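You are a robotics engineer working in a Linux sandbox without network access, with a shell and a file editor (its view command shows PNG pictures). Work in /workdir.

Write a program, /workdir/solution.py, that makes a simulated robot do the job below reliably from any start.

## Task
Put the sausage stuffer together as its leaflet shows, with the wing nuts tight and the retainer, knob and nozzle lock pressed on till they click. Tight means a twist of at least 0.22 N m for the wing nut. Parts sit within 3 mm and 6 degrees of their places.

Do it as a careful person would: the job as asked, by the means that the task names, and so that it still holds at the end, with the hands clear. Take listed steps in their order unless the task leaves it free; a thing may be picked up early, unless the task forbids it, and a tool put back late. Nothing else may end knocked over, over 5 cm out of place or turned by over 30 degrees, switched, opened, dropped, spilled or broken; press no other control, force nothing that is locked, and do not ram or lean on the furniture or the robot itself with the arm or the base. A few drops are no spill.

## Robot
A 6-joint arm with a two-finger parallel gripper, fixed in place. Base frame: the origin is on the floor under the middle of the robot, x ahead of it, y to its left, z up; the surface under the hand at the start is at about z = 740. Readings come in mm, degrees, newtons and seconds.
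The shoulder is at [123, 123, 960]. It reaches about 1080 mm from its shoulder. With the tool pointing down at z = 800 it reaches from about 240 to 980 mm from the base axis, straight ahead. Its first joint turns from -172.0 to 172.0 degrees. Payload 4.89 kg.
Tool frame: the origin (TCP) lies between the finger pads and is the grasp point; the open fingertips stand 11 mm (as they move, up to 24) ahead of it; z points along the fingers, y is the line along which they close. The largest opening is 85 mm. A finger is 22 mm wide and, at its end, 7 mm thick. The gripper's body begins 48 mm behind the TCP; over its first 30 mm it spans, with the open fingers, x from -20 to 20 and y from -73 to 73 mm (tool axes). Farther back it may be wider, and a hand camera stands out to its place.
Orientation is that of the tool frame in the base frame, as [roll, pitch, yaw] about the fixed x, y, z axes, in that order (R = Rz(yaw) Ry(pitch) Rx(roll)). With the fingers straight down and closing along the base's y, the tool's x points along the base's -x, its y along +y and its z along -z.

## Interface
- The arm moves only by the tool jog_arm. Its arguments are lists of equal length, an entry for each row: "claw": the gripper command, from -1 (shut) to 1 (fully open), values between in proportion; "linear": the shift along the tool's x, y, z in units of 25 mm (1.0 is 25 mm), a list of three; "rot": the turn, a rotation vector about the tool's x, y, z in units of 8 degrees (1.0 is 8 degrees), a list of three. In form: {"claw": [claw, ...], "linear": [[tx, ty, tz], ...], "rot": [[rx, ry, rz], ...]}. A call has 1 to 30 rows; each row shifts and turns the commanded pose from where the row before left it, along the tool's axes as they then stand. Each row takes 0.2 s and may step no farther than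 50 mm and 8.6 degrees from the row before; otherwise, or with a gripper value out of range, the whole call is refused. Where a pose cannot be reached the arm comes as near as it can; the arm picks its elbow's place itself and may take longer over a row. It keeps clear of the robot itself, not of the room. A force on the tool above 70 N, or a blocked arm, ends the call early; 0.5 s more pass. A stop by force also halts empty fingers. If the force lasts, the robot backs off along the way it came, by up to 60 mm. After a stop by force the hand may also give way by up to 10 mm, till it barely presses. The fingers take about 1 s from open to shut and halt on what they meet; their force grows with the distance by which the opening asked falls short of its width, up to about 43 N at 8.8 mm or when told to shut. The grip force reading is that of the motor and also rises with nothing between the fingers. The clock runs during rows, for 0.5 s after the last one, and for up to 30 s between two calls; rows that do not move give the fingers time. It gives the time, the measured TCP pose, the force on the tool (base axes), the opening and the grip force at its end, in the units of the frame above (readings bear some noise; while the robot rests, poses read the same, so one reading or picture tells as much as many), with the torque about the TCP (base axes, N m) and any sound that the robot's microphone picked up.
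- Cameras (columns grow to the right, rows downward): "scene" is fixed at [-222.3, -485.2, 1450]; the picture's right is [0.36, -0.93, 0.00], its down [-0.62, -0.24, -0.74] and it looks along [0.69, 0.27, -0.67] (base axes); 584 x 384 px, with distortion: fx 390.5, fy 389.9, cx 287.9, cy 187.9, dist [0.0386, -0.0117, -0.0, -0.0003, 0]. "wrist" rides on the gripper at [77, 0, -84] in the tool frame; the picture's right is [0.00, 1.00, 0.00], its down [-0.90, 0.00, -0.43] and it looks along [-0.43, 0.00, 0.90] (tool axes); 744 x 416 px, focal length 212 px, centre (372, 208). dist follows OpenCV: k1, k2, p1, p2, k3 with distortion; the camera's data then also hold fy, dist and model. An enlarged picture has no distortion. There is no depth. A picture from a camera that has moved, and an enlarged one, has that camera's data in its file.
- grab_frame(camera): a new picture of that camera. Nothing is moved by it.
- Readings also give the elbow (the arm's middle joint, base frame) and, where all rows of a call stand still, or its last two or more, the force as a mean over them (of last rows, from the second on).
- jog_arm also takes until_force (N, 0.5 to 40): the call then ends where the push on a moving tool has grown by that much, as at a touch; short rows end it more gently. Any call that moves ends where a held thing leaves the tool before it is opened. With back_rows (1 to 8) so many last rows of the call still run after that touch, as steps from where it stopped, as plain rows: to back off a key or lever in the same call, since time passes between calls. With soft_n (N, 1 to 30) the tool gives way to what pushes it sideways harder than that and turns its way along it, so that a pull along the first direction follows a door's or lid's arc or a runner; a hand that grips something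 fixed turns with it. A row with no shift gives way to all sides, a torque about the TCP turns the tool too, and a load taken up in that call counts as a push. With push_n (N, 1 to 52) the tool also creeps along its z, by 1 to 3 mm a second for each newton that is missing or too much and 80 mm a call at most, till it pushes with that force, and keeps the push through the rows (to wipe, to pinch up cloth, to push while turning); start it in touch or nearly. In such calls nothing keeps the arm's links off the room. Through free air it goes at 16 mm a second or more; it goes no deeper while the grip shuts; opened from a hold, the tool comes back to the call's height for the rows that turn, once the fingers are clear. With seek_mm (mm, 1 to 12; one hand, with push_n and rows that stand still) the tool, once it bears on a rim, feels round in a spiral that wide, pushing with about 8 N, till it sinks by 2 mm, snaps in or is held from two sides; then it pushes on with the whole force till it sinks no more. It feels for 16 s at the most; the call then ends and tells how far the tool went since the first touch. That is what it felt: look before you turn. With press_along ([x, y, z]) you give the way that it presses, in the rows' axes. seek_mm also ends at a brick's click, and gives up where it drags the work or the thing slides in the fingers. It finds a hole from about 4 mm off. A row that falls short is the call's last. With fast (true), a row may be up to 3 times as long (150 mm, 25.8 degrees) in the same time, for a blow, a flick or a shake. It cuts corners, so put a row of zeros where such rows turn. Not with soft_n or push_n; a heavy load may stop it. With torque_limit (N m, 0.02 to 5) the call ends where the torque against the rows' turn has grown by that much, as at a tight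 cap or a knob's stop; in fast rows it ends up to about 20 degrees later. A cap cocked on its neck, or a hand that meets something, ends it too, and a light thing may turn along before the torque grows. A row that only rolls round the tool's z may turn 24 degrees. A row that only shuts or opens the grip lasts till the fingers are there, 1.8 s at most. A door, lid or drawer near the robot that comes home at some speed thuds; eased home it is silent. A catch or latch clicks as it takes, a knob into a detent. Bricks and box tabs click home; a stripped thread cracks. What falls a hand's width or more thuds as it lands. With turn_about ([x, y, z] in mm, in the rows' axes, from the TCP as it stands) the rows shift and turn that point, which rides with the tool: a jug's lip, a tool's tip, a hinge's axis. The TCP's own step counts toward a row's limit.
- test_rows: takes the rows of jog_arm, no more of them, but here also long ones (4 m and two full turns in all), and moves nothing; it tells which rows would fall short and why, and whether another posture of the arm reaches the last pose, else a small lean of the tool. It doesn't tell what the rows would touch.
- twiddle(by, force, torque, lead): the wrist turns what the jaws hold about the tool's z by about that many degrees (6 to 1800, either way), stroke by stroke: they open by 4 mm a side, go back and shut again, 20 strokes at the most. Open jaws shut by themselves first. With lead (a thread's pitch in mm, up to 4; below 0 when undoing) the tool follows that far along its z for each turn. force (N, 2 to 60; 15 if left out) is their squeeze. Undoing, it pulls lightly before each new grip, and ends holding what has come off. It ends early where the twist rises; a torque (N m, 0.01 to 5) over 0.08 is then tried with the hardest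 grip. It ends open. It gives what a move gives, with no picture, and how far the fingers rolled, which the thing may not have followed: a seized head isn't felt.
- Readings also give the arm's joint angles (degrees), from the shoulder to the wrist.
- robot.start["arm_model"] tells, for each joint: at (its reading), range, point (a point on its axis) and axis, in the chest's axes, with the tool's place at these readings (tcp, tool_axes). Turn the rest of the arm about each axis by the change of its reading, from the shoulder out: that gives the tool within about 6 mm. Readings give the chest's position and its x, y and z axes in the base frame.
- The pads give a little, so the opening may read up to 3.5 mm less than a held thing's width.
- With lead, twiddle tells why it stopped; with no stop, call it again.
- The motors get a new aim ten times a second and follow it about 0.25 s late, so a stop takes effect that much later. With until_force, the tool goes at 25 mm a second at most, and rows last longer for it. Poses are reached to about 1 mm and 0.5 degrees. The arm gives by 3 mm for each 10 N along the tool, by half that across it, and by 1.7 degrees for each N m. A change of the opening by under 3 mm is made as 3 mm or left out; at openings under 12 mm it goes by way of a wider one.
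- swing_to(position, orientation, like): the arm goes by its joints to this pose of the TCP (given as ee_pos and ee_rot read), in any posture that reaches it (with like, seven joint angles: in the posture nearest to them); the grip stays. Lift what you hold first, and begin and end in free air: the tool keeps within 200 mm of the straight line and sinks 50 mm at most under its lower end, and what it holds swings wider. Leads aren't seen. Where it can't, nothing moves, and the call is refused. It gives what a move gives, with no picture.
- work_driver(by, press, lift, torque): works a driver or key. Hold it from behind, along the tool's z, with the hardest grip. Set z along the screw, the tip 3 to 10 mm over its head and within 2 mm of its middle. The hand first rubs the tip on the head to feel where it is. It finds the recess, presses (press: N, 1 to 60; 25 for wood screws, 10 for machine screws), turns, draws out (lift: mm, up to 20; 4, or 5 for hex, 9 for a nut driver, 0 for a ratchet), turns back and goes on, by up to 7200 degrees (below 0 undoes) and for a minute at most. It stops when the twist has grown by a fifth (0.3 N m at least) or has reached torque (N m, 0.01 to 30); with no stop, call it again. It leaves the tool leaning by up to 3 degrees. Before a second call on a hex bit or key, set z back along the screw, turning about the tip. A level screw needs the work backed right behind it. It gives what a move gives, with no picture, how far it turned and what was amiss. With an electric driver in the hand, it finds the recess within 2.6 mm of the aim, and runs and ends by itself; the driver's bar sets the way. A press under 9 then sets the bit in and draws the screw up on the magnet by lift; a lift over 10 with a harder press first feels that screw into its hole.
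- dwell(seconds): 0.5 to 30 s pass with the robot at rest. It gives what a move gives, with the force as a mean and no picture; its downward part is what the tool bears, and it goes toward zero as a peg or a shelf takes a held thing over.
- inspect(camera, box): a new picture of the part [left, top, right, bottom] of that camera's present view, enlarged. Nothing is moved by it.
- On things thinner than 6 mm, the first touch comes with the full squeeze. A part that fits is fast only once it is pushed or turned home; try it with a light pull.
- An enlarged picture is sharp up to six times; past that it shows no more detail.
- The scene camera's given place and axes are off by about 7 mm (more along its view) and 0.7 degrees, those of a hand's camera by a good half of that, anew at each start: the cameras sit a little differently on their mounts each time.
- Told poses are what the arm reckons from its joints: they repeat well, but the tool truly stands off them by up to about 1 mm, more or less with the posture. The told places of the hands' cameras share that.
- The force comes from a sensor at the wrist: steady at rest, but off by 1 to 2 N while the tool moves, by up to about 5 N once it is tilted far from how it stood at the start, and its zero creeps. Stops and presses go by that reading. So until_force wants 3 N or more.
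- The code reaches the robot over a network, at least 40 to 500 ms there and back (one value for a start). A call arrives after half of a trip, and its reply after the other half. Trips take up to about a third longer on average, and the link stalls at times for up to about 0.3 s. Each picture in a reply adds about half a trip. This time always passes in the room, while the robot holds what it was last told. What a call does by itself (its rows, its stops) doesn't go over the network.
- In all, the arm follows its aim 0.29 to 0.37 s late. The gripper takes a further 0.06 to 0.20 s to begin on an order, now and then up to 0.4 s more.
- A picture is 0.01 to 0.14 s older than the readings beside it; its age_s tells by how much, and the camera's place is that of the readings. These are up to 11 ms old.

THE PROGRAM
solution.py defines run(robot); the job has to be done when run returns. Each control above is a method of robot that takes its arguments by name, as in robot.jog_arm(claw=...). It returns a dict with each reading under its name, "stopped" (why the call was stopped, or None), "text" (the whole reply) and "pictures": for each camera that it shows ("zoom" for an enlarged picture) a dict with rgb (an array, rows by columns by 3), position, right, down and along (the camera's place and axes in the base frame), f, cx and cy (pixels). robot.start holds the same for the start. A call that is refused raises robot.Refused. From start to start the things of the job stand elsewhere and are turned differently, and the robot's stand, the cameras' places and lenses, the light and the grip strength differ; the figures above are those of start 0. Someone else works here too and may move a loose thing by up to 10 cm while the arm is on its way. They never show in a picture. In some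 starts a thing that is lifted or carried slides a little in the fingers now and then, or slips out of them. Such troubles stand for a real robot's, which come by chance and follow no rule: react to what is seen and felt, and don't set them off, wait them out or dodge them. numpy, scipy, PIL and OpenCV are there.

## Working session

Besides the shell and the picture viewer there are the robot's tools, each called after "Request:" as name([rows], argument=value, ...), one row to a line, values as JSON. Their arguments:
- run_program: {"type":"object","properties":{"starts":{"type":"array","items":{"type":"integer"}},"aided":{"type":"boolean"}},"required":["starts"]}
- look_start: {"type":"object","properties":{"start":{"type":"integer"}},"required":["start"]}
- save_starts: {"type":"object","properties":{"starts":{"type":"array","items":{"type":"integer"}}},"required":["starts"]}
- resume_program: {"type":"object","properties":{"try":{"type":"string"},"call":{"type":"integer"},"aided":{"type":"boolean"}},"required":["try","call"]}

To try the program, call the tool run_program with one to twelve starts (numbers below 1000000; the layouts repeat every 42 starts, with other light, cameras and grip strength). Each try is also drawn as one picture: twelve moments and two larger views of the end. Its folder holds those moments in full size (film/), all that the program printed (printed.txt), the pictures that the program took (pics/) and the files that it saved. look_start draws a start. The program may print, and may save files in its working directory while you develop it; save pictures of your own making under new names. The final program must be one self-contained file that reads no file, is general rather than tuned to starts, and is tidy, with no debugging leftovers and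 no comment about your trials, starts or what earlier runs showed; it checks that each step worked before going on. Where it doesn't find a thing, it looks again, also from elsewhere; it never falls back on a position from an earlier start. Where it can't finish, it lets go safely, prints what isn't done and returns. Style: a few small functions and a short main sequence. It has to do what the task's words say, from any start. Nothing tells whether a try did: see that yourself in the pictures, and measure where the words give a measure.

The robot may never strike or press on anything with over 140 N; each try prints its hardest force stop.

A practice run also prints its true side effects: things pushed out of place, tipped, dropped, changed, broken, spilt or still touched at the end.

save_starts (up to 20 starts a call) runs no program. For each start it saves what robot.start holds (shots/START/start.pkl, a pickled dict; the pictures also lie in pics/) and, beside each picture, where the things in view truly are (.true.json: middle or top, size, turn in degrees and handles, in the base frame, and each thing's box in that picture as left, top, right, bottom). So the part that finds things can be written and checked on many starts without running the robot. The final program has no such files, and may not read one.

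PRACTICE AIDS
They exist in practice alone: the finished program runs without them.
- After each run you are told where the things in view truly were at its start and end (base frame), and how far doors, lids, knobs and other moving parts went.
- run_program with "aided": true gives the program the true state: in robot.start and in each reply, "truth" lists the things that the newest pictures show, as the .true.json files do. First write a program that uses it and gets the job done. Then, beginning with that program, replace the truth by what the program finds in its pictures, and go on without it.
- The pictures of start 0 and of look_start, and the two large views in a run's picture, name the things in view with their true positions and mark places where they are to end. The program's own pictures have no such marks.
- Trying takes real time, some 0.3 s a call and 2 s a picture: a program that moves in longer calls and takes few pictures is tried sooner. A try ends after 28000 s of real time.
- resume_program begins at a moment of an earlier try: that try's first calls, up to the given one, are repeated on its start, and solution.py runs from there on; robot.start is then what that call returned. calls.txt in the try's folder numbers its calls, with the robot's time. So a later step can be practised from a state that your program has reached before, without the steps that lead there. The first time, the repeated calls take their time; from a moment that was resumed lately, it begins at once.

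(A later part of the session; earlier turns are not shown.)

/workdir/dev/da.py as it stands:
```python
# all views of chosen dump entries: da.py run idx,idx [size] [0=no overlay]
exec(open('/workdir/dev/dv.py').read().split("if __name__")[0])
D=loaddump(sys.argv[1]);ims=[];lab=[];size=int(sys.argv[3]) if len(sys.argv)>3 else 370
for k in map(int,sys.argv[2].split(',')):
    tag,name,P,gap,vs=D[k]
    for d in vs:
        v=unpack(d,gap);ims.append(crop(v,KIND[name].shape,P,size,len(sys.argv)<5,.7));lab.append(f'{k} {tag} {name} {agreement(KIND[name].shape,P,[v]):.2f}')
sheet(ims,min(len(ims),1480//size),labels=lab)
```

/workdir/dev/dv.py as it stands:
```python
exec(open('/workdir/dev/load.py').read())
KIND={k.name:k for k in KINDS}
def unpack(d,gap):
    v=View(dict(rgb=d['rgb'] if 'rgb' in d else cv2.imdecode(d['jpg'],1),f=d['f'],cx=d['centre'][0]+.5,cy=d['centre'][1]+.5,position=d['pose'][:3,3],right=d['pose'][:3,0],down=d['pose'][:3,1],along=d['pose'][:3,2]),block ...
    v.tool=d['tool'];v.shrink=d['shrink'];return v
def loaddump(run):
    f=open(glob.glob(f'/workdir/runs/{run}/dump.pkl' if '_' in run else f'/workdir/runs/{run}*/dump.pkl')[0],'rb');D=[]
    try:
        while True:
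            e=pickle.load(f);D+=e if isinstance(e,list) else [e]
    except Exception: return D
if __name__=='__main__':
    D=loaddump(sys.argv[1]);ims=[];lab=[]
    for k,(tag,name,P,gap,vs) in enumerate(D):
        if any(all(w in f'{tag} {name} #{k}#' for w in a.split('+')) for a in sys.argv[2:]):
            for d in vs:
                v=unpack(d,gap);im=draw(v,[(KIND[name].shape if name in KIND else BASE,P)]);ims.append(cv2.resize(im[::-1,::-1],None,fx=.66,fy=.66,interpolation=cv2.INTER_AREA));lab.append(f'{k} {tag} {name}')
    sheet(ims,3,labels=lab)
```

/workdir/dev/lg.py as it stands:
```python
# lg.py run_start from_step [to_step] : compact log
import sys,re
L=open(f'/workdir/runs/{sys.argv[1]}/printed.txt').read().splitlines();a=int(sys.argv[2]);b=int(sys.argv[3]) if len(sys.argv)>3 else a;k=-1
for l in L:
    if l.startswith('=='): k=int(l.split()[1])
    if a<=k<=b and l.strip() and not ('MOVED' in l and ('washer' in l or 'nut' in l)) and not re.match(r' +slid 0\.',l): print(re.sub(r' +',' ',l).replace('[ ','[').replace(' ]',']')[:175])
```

```bash
cd /workdir/dev; for s in 1 11 13; do echo "# $s"; python3 lg.py 027_start$s 14 | grep -v 'confirm\|watch' | head -24; done; python3 lg.py 027_start3 14 | grep -v 'confirm\|watch' | tail -n +26;  python3 lg.py 027_start8 14 | grep -v 'confirm\|watch' | tail -n +28; grep -h -A12 'nozzle lock' ../runs/024_start0/printed.txt | grep -E 'lower|press' | head
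```

```text
# 1
== 14 nozzle lock 1996.0 cpu 118
 #142 locate nozzle lock 0.96 moved [0.2 -0.1 -0.1] tilt 25.0 at [433.2 -61.7 -11.5] unseen
 plan True 2.8 w 38 tilt 1 origin in tool [2.23 0. 24.36]
 at pick -5.5 [0.02 -0.28 0.54] [-1.2, 1.5, -1.3] 38.0 39.3
 lower 7.3 at [0.4 -41.4 40.2] off [0.08 -0.21] [-1.9, 1.4, -1.6] True 38.0 None
 lower 7.9 at [-0.7 -41.1 40.8] off [0.08 0.39] [-1.8, 1.2, -0.8] True 38.0 None
 lower 0.8 at [0.7 -41.1 33.7] off [-0.48 0.24] [-1.8, 1.5, 1.2] False 38.0 None
 #148 locate nozzle lock 0.94 moved [0.1 -0.5 -0.1] tilt 0.0 at [0.6 -41.2 32.9] unseen
 press tilt 48 cam -90
 press [0.5 -0.3 1.7] [-3.1, 1.6, -0.2] 20.4 None
 press [0.5 -0.3 1.4] [-2.9, 1.6, 2.3] 20.4 None
 press [0.4 -0.2 1.3] [-3.3, 2.0, 7.2] 20.4 None
 press [-0. -0.1 1.] [-3.3, 2.1, 12.1] 20.4 None
 press [0.1 0.4 0.2] [-3.0, 2.6, 14.6] 20.4 snap
 #149 locate nozzle lock 0.94 moved [-0.2 0.5 -0.8] tilt 0.0 at [0.3 -41.7 32.1] unseen
 result True [0.05 -0.15 0.13] 0.0
# 11
== 14 nozzle lock 2368.8 cpu 136
 #145 locate nozzle lock 0.94 moved [0.6 0. 0.2] tilt 0.0 at [413.7 -90.2 -5.8] unseen
 plan True 4.3 w 38 tilt 24 origin in tool [7.06 0. 28.49]
 at pick -5.5 [0.3 -0.14 0.23] [0.5, -0.4, 1.3] 38.0 34.1
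 lower 5.9 at [-0.3 -41.9 38.9] off [-0.32 -0.04] [0.5, 0.7, 0.6] True 38.0 None
 lower 7.0 at [-1.6 -40.7 40.] off [0.48 0.06] [-0.5, 1.0, 1.6] True 38.0 None
 lower 7.2 at [-0.8 -40.2 40.2] off [0.78 0.03] [0.5, 0.5, 1.6] True 38.0 None
 lower -0.3 at [-0.2 -42.1 32.7] off [-0.02 0.94] [0.0, 0.9, 1.3] True 38.0 None
 #151 locate nozzle lock 0.91 moved [-0.8 -0.4 -0.2] tilt 0.0 at [0.3 -42. 32.8] unseen
 press tilt 48 cam -90
 press [-0.2 -0.1 1.7] [0.5, 0.9, 0.8] 20.0 None
 press [-0.3 -0.1 1.3] [0.2, 1.1, 3.6] 20.0 None
 press [-0.3 0. 1.2] [-0.1, 0.9, 7.8] 20.0 None
 press [-0.3 -0.1 0.9] [-0.2, 1.2, 12.4] 20.0 None
 press [-0.6 0.4 0.3] [-1.1, 2.0, 16.2] 20.0 None
 press [-0.3 0.4 -0.1] [-0.2, 0.8, 19.6] 20.0 snap
 #152 locate nozzle lock 0.94 moved [-0.1 0.1 -1.1] tilt 0.0 at [0.3 -42.1 31.7] unseen
 result True [0.79 -0.4 -0.29] 0.0
# 13
== 14 nozzle lock 1932.2 cpu 141
 #130 locate nozzle lock 0.94 moved [0.4 -0.3 0.4] tilt 0.0 at [295.8 -9.2 -5.3] unseen
 plan True 4.8 w 38 tilt 18 origin in tool [-7.03 0. 28.98]
 at pick -2.2 [0.25 0.74 0.53] [0.2, 0.7, 0.1] 38.0 31.1
 lower -0.2 at [0.3 -42.1 32.8] off [-0.47 -0.37] [0.3, 1.5, 1.2] False 38.0 None
 #135 locate nozzle lock 0.94 moved [-0.2 -0.1 0.3] tilt 0.0 at [-0.1 -42.1 33.3] unseen
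 press tilt 42 cam -90
 press [-0.8 -0. 2.2] [1.1, 1.7, -0.3] 19.9 None
 press [-0.6 0.2 0.6] [0.8, 1.6, 2.1] 19.9 None
 press [-0.7 0.3 0.5] [0.9, 2.1, 4.7] 19.9 None
 press [-0.7 0.3 0.3] [0.6, 2.4, 9.1] 19.9 None
 press [-0.8 0.4 0.1] [0.0, 2.7, 13.1] 19.9 None
 press [-0.7 0.8 -0.9] [0.4, 3.4, 15.9] 19.9 snap
 #136 locate nozzle lock 0.95 moved [0. 0.3 -1.5] tilt 0.0 at [-0.3 -42.2 31.8] unseen
 result True [0.06 -0.25 -0.17] 0.0
 at pick -3.6 [-0.12 0.37 -0.41] [-1.4, 0.3, -2.6] 38.1 28.3
 lower 0.2 at [0.2 -41.8 33.1] off [0.12 0.11] [-0.6, 0.7, -0.7] False 38.1 None
 #138 locate nozzle lock 0.92 moved [-0.1 0.4 0.4] tilt 0.0 at [0.1 -42.1 33.3] unseen
 press tilt 48 cam -90
 press [0.5 0.3 1.8] [-1.3, 2.5, -2.6] 19.6 None
 press [0.3 0.3 0.5] [-0.6, 2.4, -0.1] 19.6 None
 press [0.2 0.4 0.3] [-1.0, 2.3, 4.5] 19.6 None
 press [0.2 0.5 0.2] [-0.9, 2.1, 7.1] 19.6 None
 press [0.1 0.6 0.] [-1.3, 2.4, 11.0] 19.6 None
 press [-0. 0.6 -0.9] [-2.5, 1.8, 13.2] 19.6 snap
 #139 locate nozzle lock 0.94 moved [-0. 0. -1.4] tilt 0.0 at [0.1 -42.2 32.] unseen
 result True [-0.25 -0.36 0.] 0.0
Trying again: the nozzle lock slipped out of the fingers.
 survey 0 -45 ['nozzle lock'] 2462.7
 found 0 nozzle lock 0.9 [171. -1. 3.] 1
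 #180 locate nozzle lock 0.96 moved [0.3 0.2 0.1] tilt 0.0 at [171.7 2.1 -5.7] unseen
 plan True 6.8 w 38 tilt 24 origin in tool [2.23 -0. 28.36]
 at pick -3.6 [-0.01 -0.44 0.06] [-1.5, 1.7, 2.2] 38.1 41.2
 lower -0.3 at [0.5 -42.6 32.7] off [-0.08 -0.31] [-0.1, 1.6, 2.3] False 38.1 None
 #185 locate nozzle lock 0.95 moved [-0.3 0. -0.1] tilt 0.0 at [0.5 -43. 32.9] unseen
 press tilt 48 cam -90
 press [-0. -0. 1.8] [-1.6, 2.3, 1.7] 19.5 None
 press [-0.1 -0. 0.9] [-1.8, 2.3, 4.1] 19.5 None
 press [-0.1 -0. 0.8] [-1.9, 2.6, 7.8] 19.5 None
 press [-0.2 0.1 0.6] [-1.9, 2.8, 12.4] 19.5 None
 press [-0.5 0.5 -0.3] [-2.7, 3.4, 15.6] 19.5 None
 press [-0.4 0.8 -0.8] [-2.1, 3.9, 18.5] 19.5 snap
 #186 locate nozzle lock 0.93 moved [0.2 0.4 -1.1] tilt 0.0 at [0.1 -43.1 31.9] unseen
 result True [-0.12 -0.38 -0.18] 0.0
  lower 151.1 off [ 0.4  -0.89] [-0.1, 0.3, 0.6] [-0.03, -0.02, 0.0] None None
  lower 94.0 off [0.1  0.01] [-0.4, -0.1, -0.1] [0.0, -0.08, 0.02] None None
  lower 37.0 off [-0.5  -0.29] [-0.8, -0.1, 0.6] [0.02, -0.09, 0.05] None None
  lower 11.0 off [-0.2  -0.29] [-0.3, 0.6, 0.4] [-0.09, -0.05, 0.0] None None
  lower 7.5 off [ 0.3  -0.29] [-0.1, 1.1, 0.6] [-0.08, -0.13, 0.01] stopped in row 5: the for None
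  lower 7.5 off [1.   0.21] [-0.6, 0.5, 0.1] [-0.09, -0.12, 0.0] stopped in row 4: the for None
  lower 11.2 off [ 0.77 -0.21] [0.8, 0.1, 0.2] [-0.04, 0.1, -0.01] None None
  lower -0.5 off [-0.13 -0.41] [0.7, 0.3, 1.1] [-0.05, 0.09, 0.0] None None
```

```bash
cd /workdir/dev; python3 da.py 027_start3 128,129,130,132 480
```

```text
(no output)
```

View /workdir/dev/m.png

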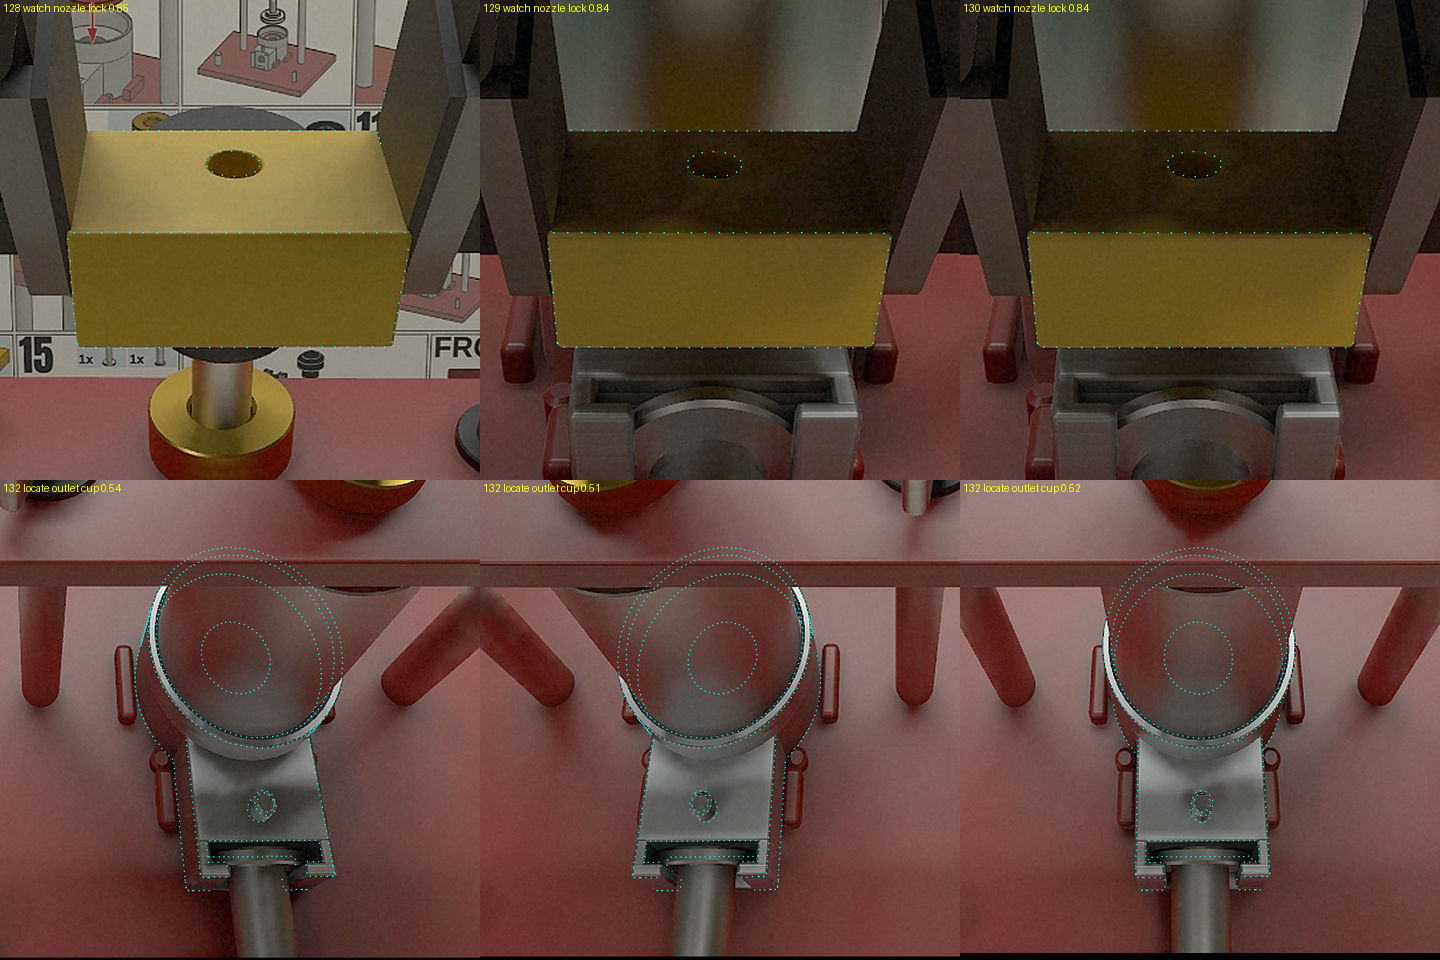

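```bash
cd /workdir/dev; ls; wc -l src/*; cat /tmp/mon.txt | tail -5
```

```text
build.py
cache.txt
conv.py
crops.py
da.py
dc.py
dev1.py
df.py
dims.py
dims2.py
dims3.py
dp.py
dv.py
dz.py
e1.py
e2.py
e3.py
e4.py
e5.py
ed.py
geo.py
grip.py
harness.py
lg.py
lib0.py
load.py
m.png
m2.png
mkcache.py
mon.sh
mont.py
names.py
o1.txt
o2.txt
off.py
ortho.py
rs.py
s.png
sheet.py
sm.py
src
src_024
src_025
src_026
stack.py
sv.py
t1.py
t10.py
t11.py
t12.py
t13.py
t14.py
t15.py
t16.py
t17.py
t18.py
t19.py
t2.py
t20.py
t21.py
t22.py
t23.py
t24.py
t25.py
t26.py
t27.py
t28.py
t29.py
t3.py
t30.py
t31.py
t32.py
t4.py
t5.py
t6.py
t7.py
t8.py
t9.py
tri.py
truth.py
world0.pkl
world1.pkl
world2.pkl
world3.pkl
world4.pkl
world5.pkl
world6.pkl
world7.pkl
world8.pkl
world9.pkl
x_first.py
x_nut.py
x_ring.py
x_servo.py
x_steps.py
x_survey.py
x_survey2.py
x_thread.py
x_touch.py
  238 src/a_geometry.py
  137 src/b_models.py
  151 src/c_arm.py
  220 src/d_vision.py
   62 src/e_setup.py
  115 src/f_find.py
  118 src/g_world.py
  103 src/h_grasp.py
  182 src/i_hand.py
   92 src/ia_search.py
  220 src/j_job.py
   13 src/k_main.py
 1651 total
07:36:03 398 3586 29860 0.5 python3.13 13988 0.9 process_api 4232 0.0 mon.sh 
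07:36:13 437 3547 29868 0.5 python3.13 14472 0.9 process_api 4232 0.0 mon.sh 
07:36:23 411 3573 29868 0.5 python3.13 13992 0.9 process_api 4232 0.0 mon.sh 
07:36:33 399 3584 29868 0.5 python3.13 13992 0.9 process_api 4232 0.0 mon.sh 
07:36:43 392 3592 29868 0.5 python3.13 13992 0.9 process_api 4232 0.0 mon.sh 
```

```bash
cd /workdir/dev; cat src/j_job.py src/k_main.py
```

```text
# ---------------------------------------------------------------- making parts fast

def press(hand, part, seat):
    """Press on the part's top with the fingertips until it snaps home."""
    arm, gap = hand.arm, 20
    top = carry(part.pose, part.shape.centre * [1, 1, 2])
    tools = np.array([frame(top + 4 * Z, tool_axes(toward, tilt)) @ frame((-10 * np.sign(tilt), 0, -fingertip(gap)))
                      for toward in range(0, 360, 15) for tilt in range(-54, 55, 6)])
    index = easiest(hand.pilot, part, tools, gap, hand.world.headway(seat, part.shape.dots, part) + 20)[1]
    if index is None:
        raise Trouble(f"there is no way to press the {part.kind.name}")
    hand.world.tried.append(tools[index])
    hand.hover(tools[index])
    hand.reach(tools[index], gap)
    LOG("  press tilt", round(angle_between(tools[index][:3, 2], -Z)), "cam", round(heading(hand.world.base[:3, :3].T @ tools[index][:3, 0])))  #dev
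    for _ in range(25):
        reading = arm.follow([raised(arm.aim, -2)], pause=2)
        LOG("  press", (arm.pose[:3, 3] - tools[index][:3, 3] + 4 * Z).round(1), reading["wrist_force"], arm.gap, reading.get("heard"))  #dev
        if "snap" in str(reading.get("heard")):
            return
        if reading["wrist_force"][2] > 36:
            break
    raise Trouble(f"the {part.kind.name} does not click")


def tighten(arm):
    """Turn on in small steps. Returns whether the twist has grown well past what counts as tight."""
    return any(arm.roll(3)["torque"][2] > 0.38 for _ in range(20))


def screw(hand, nut, seat):
    """Run the nut down its stud by half turns, and tighten it."""
    arm, above = hand.arm, (fingertip(WINGS.width) + 14.5) * Z
    nut.pose = frame([*seat[:2, 3], nut.pose[2, 3]], nut.pose[:3, :3])
    tool = min((frame(nut.pose[:3, 3] + above, tool_axes(heading(side * nut.pose[:3, 0]))) for side in SIDES),
               key=lambda tool: abs(arm.chain.joints(tool)[5]))
    hand.hover(tool)
    hand.reach(tool, 48)
    for _ in range(22):
        arm.open_to(12, -5)
        if abs(arm.gap - WINGS.width) > 3:
            raise Trouble("the fingers did not get hold of the wing nut")
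        tight = arm.roll(max(10, 90 - arm.joints[5]), 15, push_n=3, torque_limit=0.15)["stopped"] and tighten(arm)
        LOG("  stroke", carry(inverse(hand.world.base), arm.pose[:3, 3]), arm.joints[5], arm.gap, arm.reading["wrist_force"], arm.reading["torque"], arm.reading.get("heard"), tight)  #dev
        nut.pose = frame([*seat[:2, 3], max(seat[2, 3], nut.pose[2, 3] - PITCH / 2)], turn(heading(arm.pose[:3, 0]) * Z))
        if tight:
            return
        arm.open_to(48)
        if arm.joints[5] > 0:
            arm.roll(-180)
        arm.settle(nut.pose[:3, 3] + above)
    raise Trouble("the wing nut does not get tight")


# ---------------------------------------------------------------- the job

class Step:
    """Put a part of this kind at `place` in the base's frame, in line with the part of kind `on` if given.

    The part stands `proud` of its place until `finish` makes it fast, and may be let go `drop` higher still.
    """

    def __init__(self, kind, place, on=None, drop=0, proud=0, finish=None, axes=None):
        self.kind, self.place, self.on, self.drop, self.proud, self.finish = kind, frame(place, axes), on, drop, proud, finish


STEPS = [
    Step(CUP, (0, 0, 0)),
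    Step(GASKET, (0, 0, 31.5), CUP, drop=15.5),
    Step(PLUNGER, (0, 0, 37), CUP),
    Step(SEAL, (0, 0, 45), PLUNGER, drop=1.5),
    Step(RETAINER, (0, 0, 51), PLUNGER, proud=1, finish=press),
    Step(BARREL, (0, 0, 37), CUP),
    Step(HEAD, (0, 0, 157)),
    Step(BUSH, (0, 0, 159), HEAD),
    *[Step(WASHER, (side * POST_X, 0, 169), drop=6) for side in SIDES],
    *[Step(NUT, (side * POST_X, 0, 172), proud=7.5, finish=screw) for side in SIDES],
    Step(KNOB, (0, 0, 201), BUSH, proud=1, finish=press),
    Step(STEEL, (0, -50.5, 16), CUP, axes=turn(90 * X)),
    Step(LOCK, (0, -42, 32), CUP, proud=1, finish=press),
    Step(WIDE, (-PEG_X, PEG_Y, 0)),
    Step(THIN, (PEG_X, PEG_Y, 0))]


class Job:
    def __init__(self, robot):
        self.hand, self.troubles = Hand(robot), (Trouble, robot.Refused)
        self.arm, self.world, self.pilot = self.hand.arm, self.hand.world, self.hand.pilot

    def prepare(self):
        """Find the base and the parts."""
        if not any(measure_base(self.hand, spot_base(self.hand)) for _ in range(3)):
            raise Trouble("the stuffer's base cannot be made out")
        for x, y in SURVEYS[0][1::-1]:
            survey(self.hand, x, y, (0, 1))
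        search(self.hand, self.arm.pose[:3, 3])

    def anchor(self, step):
        return next((part for part in self.world.fitted if part.kind is step.on), None)

    def seat(self, step):
        """Where the step's part is to end."""
        anchor, base = self.anchor(step), self.world.base
        return (levelled(anchor.pose, base[2, 3]) if anchor else base) @ step.place

    def sits(self, part, step, proud):
        """Whether the part is in the step's place, or no more than `proud` above it."""
        seat, axes = self.seat(step), [0, 2] if part.kind in (CUP, HEAD, LOCK) else [2]
        offset = part.centre - carry(seat, part.shape.centre)
        angle = min(max(angle_between(pose[:3, k], seat[:3, k]) for k in axes) for pose in part.kind.variants(part.pose))
        return norm(offset - np.clip(offset[2], 0, proud) * Z) < 3 and angle < 6

    def goals(self, step):
        """The poses at which the step's part may be let go."""
        goal = raised(self.seat(step), step.proud + step.drop)
        return [goal @ spin(angle) for angle in range(0, 360, 15)] if step.kind is NUT else step.kind.variants(goal)

    def free_places(self, part):
        """Places on the mats that are far from other things and near the part, the best first."""
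        places = np.vstack([carry(mat, lattice(range(-100, 101, 25), range(-60, 116, 25), [0])) for mat in self.world.mats.values()])
        room = np.min([norm((places - other.centre)[:, :2]) - other.shape.reach
                       for other in self.world.parts if other is not part], axis=0)
        return places[np.argsort(0.1 * norm(places - part.centre) - np.minimum(room, 80))]

    def detours(self, part):
        """Sets of poses at which the part could be set down to be taken anew, the most helpful first."""
        on_side = [turn(90 * axis) for axis in (X, -X, Y, -Y)] if part.pose[2, 2] < -0.3 else []
        for ways in filter(None, ([np.eye(3)], on_side, [part.kind.variants(part.pose)[0][:3, :3]])):
            rests = [frame(axes=turn(yaw * Z) @ way) @ frame(-part.shape.centre) for way in ways for yaw in range(0, 360, 15)]
            rests = [raised(rest, -carry(rest, part.shape.skin)[:, 2].min()) for rest in rests]
            for place in self.free_places(part)[[0, 6]]:
                yield [frame(place) @ rest for rest in rests
                       if abs(rest[2, 2]) > 0.95 or angle_between(rest[:2, 2], -place[:2]) < 35]

    def plan(self, part, step):
        """A plan that brings the part to its place or else to where it is easier to take, and whether it is the former."""
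        self.world.rest(part)
        direct = plan_grip(self.pilot, part, self.goals(step), *((3, [WINGS]) if step.kind is NUT else ()))
        plans = [direct]
        for goals in self.detours(part):
            if any(plan and plan.cost < 12 + 2 * len(self.world.tried) for plan in plans):
                break
            plans.append(plan_grip(self.pilot, part, goals))
        if not any(plans):
            raise Trouble(f"there is no way to grip the {part.kind.name}")
        best = min(filter(None, plans), key=lambda plan: plan.cost)
        return best, best is direct

    def move(self, part, step):
        """Take the part to its place, or to where it is easier to take, and see where it has come to rest."""
        hand = self.hand
        hand.visit(raised(self.plan(part, step)[0].pick, 40))
        hand.locate(part)
        plan, direct = self.plan(part, step)
        LOG("  plan", direct, round(plan.cost, 1), "w", plan.width, "tilt", round(angle_between(plan.pick[:3, 2], -Z)), "origin in tool", (inverse(plan.pick) @ plan.start)[:3, 3])  #dev
        self.world.tried += [plan.pick, plan.goal @ inverse(plan.start) @ plan.pick]
        hand.take(part, plan)
        hand.bring(plan.goal)
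        try:
            hand.lower(plan.goal, 2 if direct else 8)
        except Lost as lost:
            print(f"Looking where it fell: {lost}.")
        hand.release()
        part.pose = raised(plan.goal, -step.drop * direct)
        hand.locate(part)

    def attempt(self, step):
        """Work on the step with the next part of its kind. Returns whether the step is done."""
        if not self.world.loose(step.kind):
            search(self.hand, self.arm.pose[:3, 3])
        if not self.world.loose(step.kind):
            raise Stuck(f"the {step.kind.name} is nowhere to be seen")
        part = max(self.world.loose(step.kind), key=lambda part: self.sits(part, step, step.proud))
        if self.sits(part, step, step.proud):
            self.hand.review(part)
        else:
            self.move(part, step)
        if step.finish and self.sits(part, step, step.proud):
            step.finish(self.hand, part, self.seat(step))
            self.hand.release()
            self.hand.locate(part)
        LOG("  result", self.sits(part, step, 0), (inverse(self.seat(step)) @ part.pose)[:3, 3], round(angle_between(self.seat(step)[:3, 2], part.pose[:3, 2]), 1))  #dev
        if self.sits(part, step, 0):
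            self.world.fitted.append(part)
        return part in self.world.fitted

    def recover(self, step, trouble):
        """Free the hand, and look again for what is lost, or at the part that the step builds on."""
        self.hand.put_back()
        if not isinstance(trouble, Lost):
            if self.anchor(step):
                self.hand.review(self.anchor(step))
        elif trouble.part in self.world.loose():
            self.world.parts.remove(trouble.part)
            search(self.hand, trouble.part.centre)

    def install(self, step):
        """Fit the step's part, trying again after any trouble."""
        self.world.tried, trouble = [], None
        for _ in range(12):
            try:
                if trouble:
                    self.recover(step, trouble)
                trouble = None
                if self.attempt(step):
                    return
            except self.troubles as fresh:
                print(f"Trying again: {fresh}.")
                trouble = fresh
        raise Stuck(f"the {step.kind.name} could not be fitted")

    def withdraw(self):
        """Let go, and take the hand well clear."""
        try:
            self.hand.put_back()
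        except self.troubles:
            self.hand.release()
        self.arm.follow([self.pilot.within_reach(raised(self.arm.aim, max(0, 1080 - self.arm.aim[2, 3])))], stride=20)


def run(robot):
    job, done = Job(robot), 0
    try:
        job.prepare()
        for step in STEPS:
            job.install(step)
            done += 1
        print("The sausage stuffer is put together.")
    except (Stuck, *job.troubles) as trouble:
        print(f"Stopped: {trouble}. Not fitted: {', '.join(step.kind.name for step in STEPS[done:])}.")
    job.withdraw()
```

```bash
cd /workdir/dev; cat src/i_hand.py
```

```text
# ---------------------------------------------------------------- handling parts

PECKS = [radius * turn(angle * Z)[0] for radius, count in ((0, 1), (1, 6), (2, 10))
         for angle in np.linspace(0, 360, count, endpoint=False)]


class Hand:
    """Looks at parts, picks them up and sets them down.

    `plan` is the plan by which a part was last taken, and `sight` its pose in the fingers as the camera shows it.
    """

    def __init__(self, robot):
        self.arm, self.world, self.plan, self.sight = Arm(robot), World(), None, None
        self.eye, self.pilot = Eye(self.arm), Pilot(self.arm, self.world)

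    def picture(self, part):
        blockers = [thing for thing in self.world.things([part]) if thing[0] not in (TABLE, LEAFLET)]
        return self.eye.shoot(part.centre, part.shape.reach + 10, blockers)

    def hover(self, pose):
        if not self.pilot.travel(self.pilot.above(pose)):
            raise Trouble("there is no clear way for the arm")

    def confirm(self, part):
        """Make sure, as far as it shows from here, that the part has not been moved."""
        view = self.picture(part)
        SEEN("confirm", self, part, refined(part.kind, part.pose, [view], 0), [view])  #dev
        if len(view.visible(part.shape, part.pose)) > 80 and refined(part.kind, part.pose, [view], 0).score < 0.4:
            raise Lost(part, "has been moved")

    def visit(self, pose):
        """Bring the empty hand over the pose. It comes from high up, and first looks at the taller parts round about."""
        if norm((pose - self.arm.aim)[:2, 3]) > 100:
            self.pilot.climb(self.arm.aim)
            self.pilot.climb(pose)
            for part in self.world.loose():
                if part.centre[2] > MAT_TOP + 15 and norm((part.centre - pose[:3, 3])[:2]) < 200:
                    self.confirm(part)
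        self.hover(pose)

    def locate(self, part, least=0.55):
        """Bring the part's pose up to date, looking from where the hand is and from either side of that."""
        self.arm.open_to(85)
        home, views = self.arm.aim, []
        for shift in np.outer((60, -60, 0), unit(home[:3, 1] * [1, 1, 0])):
            if self.pilot.travel(self.pilot.above(frame(shift) @ home)):
                views.append(self.picture(part))
        seen = level_if_likely(refined(part.kind, part.pose, views), views)
        SEEN("locate", self, part, seen, views)  #dev
        if seen.score < least:
            raise Lost(part, "is not where it should be")
        part.pose, part.score = seen.pose, seen.score

    def review(self, part, least=0.55):
        """Go to a part and locate it from the front."""
        self.visit(viewpoint(part.centre, heading(self.world.base[:3, 1]), 30, 150))
        self.locate(part, least)

    def sighting(self):
        """The held part's pose in the tool's frame, as the camera shows it."""
        arm, part = self.arm, self.arm.load
        if part.kind.soft:
            part.shape = part.kind.shape.squashed(min(1, arm.gap / self.plan.width))
        view = self.picture(part)
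        slides = lattice(range(-8, 9), [0], range(-8, 9), [0], range(-15, 16, 3), [0]).reshape(-1, 3) @ arm.pose[:3, :3].T
        starts = arm.pose @ self.sight, best_match(part.shape, [part.pose], slides.reshape(-1, 6), [view])[1]
        fits = [fit(part.shape, pose, [view], (2, 1.2, 0.6, 0.4), (3, 3, 3, 5, 5, 5)) for pose in starts]
        scores = np.array([agreement(part.shape, pose, [view]) for pose in fits]) + (0.05, 0)
        WATCH(self, part, view, inverse(arm.pose) @ fits[scores.argmax()], scores)  #dev
        if scores.max() < 0.45:
            raise Trouble(f"the {part.kind.name} does not sit in the fingers as it should")
        return inverse(arm.pose) @ fits[scores.argmax()]

    def slide(self, seen):
        """The slide between the pads that best explains a sighting, and how much of it (mm) the camera can really see.

        One picture tells little about distance, so a slide is taken to go downward where in doubt.
        """
        shape, down = self.arm.load.shape, self.arm.pose[2, :3] * [1, 0, 1]
        before, after = carry(self.sight, shape.centre), carry(seen, shape.centre)
        ray = unit(before - self.eye.mount[:3, 3])
        likely, noise = 16 * np.outer(down, down) + np.diag([2, 0, 2]), 3 * np.outer(ray, ray) + 0.05 * np.eye(3)
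        shift = likely @ np.linalg.solve(likely + noise, after - before)
        slide = frame(before + shift, turn(twist(seen @ inverse(self.sight)) * Y)) @ frame(-before)
        core = carry(self.sight, shape.core)
        LOG(f"     slid {np.percentile(norm(np.cross(carry(slide, core) - core, ray)), 80):.1f}", shift.round(1), twist(slide)[1].round(1))  #dev
        return slide, np.percentile(norm(np.cross(carry(slide, core) - core, ray)), 80)

    def watch(self):
        """Look at the held part, and allow for it if it has slid. Returns whether it has."""
        slide, extent = self.slide(self.sighting())
        if extent > 1:
            self.arm.hold, self.sight = slide @ self.arm.hold, slide @ self.sight
            self.arm.load.pose = self.arm.pose @ self.arm.hold
        return extent > 1

    def reach(self, pose, gap):
        """Come straight down to the pose with the fingers at this opening."""
        arm = self.arm
        arm.open_to(gap)
        if arm.follow([raised(pose, 4)], stride=5, until_force=5)["stopped"]:
            raise Trouble("the fingers met something on their way down")
        arm.shift(pose[:3, 3] - arm.pose[:3, 3], stride=2, pause=2)
        arm.settle(pose[:3, 3])

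    def take(self, part, plan):
        """Grip the part as planned and lift it."""
        arm, self.plan = self.arm, plan
        self.hover(plan.pick)
        self.confirm(part)
        self.reach(plan.pick, plan.width + SLACK)
        floor = self.world.landing(plan.pick, tip_balls(plan.width + SLACK), [part], 5.5)
        if part.kind in SLIGHT and floor > -5.5:
            arm.shift((floor - 2) * Z, stride=1, until_force=4)
        arm.grip(plan.width)
        LOG("  at pick", round(floor, 1), arm.pose[:3, 3] - plan.pick[:3, 3], arm.reading["wrist_force"], arm.gap, arm.reading["finger_force"])  #dev
        if not part.kind.soft and abs(arm.gap - plan.width) > 3.5:
            raise Trouble(f"the fingers did not get hold of the {part.kind.name}")
        hold = inverse(arm.pose) @ plan.start
        hold[1, 3] = (inverse(plan.pick) @ plan.start)[1, 3]
        arm.load, arm.hold, self.sight = part, hold, hold
        arm.follow([], pause=1)
        seen = self.sighting()
        if self.slide(seen)[1] > 3:
            raise Trouble(f"the {part.kind.name} gave way as it was gripped")
        self.sight = seen
        arm.follow([raised(arm.aim, 15)], stride=5)
        self.hover(arm.aim)
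        self.watch()

    def bring(self, goal):
        """Carry the held part until it is over the goal."""
        for _ in range(4):
            self.hover(goal @ inverse(self.arm.hold))
            if not self.watch():
                return
        raise Trouble(f"the {self.arm.load.kind.name} keeps sliding in the fingers")

    def descend(self, place):
        """Lower the held part's origin on to the place, or until it meets something. Returns how far it stays above."""
        arm, part = self.arm, self.arm.load
        for _ in range(8):
            height = part.pose[2, 3] - place[2]
            arm.settle(place + height * Z, arm.hold[:3, 3])
            leg = height + 1 if height < 25 else min(height - 12, 58)
            if arm.follow([raised(arm.aim, -leg)], stride=2, until_force=4)["stopped"] or height < 25:
                break
        LOG("  lower", round(part.pose[2, 3] - place[2], 1), "at", carry(inverse(self.world.base), part.pose[:3, 3]).round(1), "off", part.pose[:2, 3] - place[:2], arm.reading["wrist_force"], bool(arm.reading["stopped"]), arm.gap, arm.reading.get("heard"))  #dev
        return part.pose[2, 3] - place[2]

    def lower(self, goal, slack):
        """Lower the held part to the goal, or as near as the fingertips let it, trying round about where it meets a rim."""
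        arm = self.arm
        for count, peck in enumerate(PECKS):
            lift = max(0, self.world.landing(goal @ inverse(arm.hold), tip_balls(arm.gap), [arm.load], 8))
            if self.descend(goal[:3, 3] + lift * Z + peck) < slack:
                return
            arm.shift(3 * Z)
            if count % 6 == 0 and self.watch():
                self.bring(goal)
        raise Trouble(f"the {arm.load.kind.name} does not go in")

    def release(self):
        """Open the fingers and rise clear."""
        arm = self.arm
        if arm.load:
            arm.unload()
            arm.open_to(self.plan.width + SLACK)
        elif arm.reading["finger_force"] > 5:
            arm.open_to(arm.gap + SLACK)
        arm.follow([self.pilot.above(raised(arm.aim, 30))], stride=12)

    def put_back(self):
        """Set the held part down where it came from, if there is one, and let go."""
        arm = self.arm
        if arm.load and norm((arm.load.pose - self.plan.start)[:3, 3]) > 8:
            self.hover(self.plan.start @ inverse(arm.hold))
            arm.follow([raised(self.plan.start, -5) @ inverse(arm.hold)], stride=2, until_force=4)
        self.release()
```

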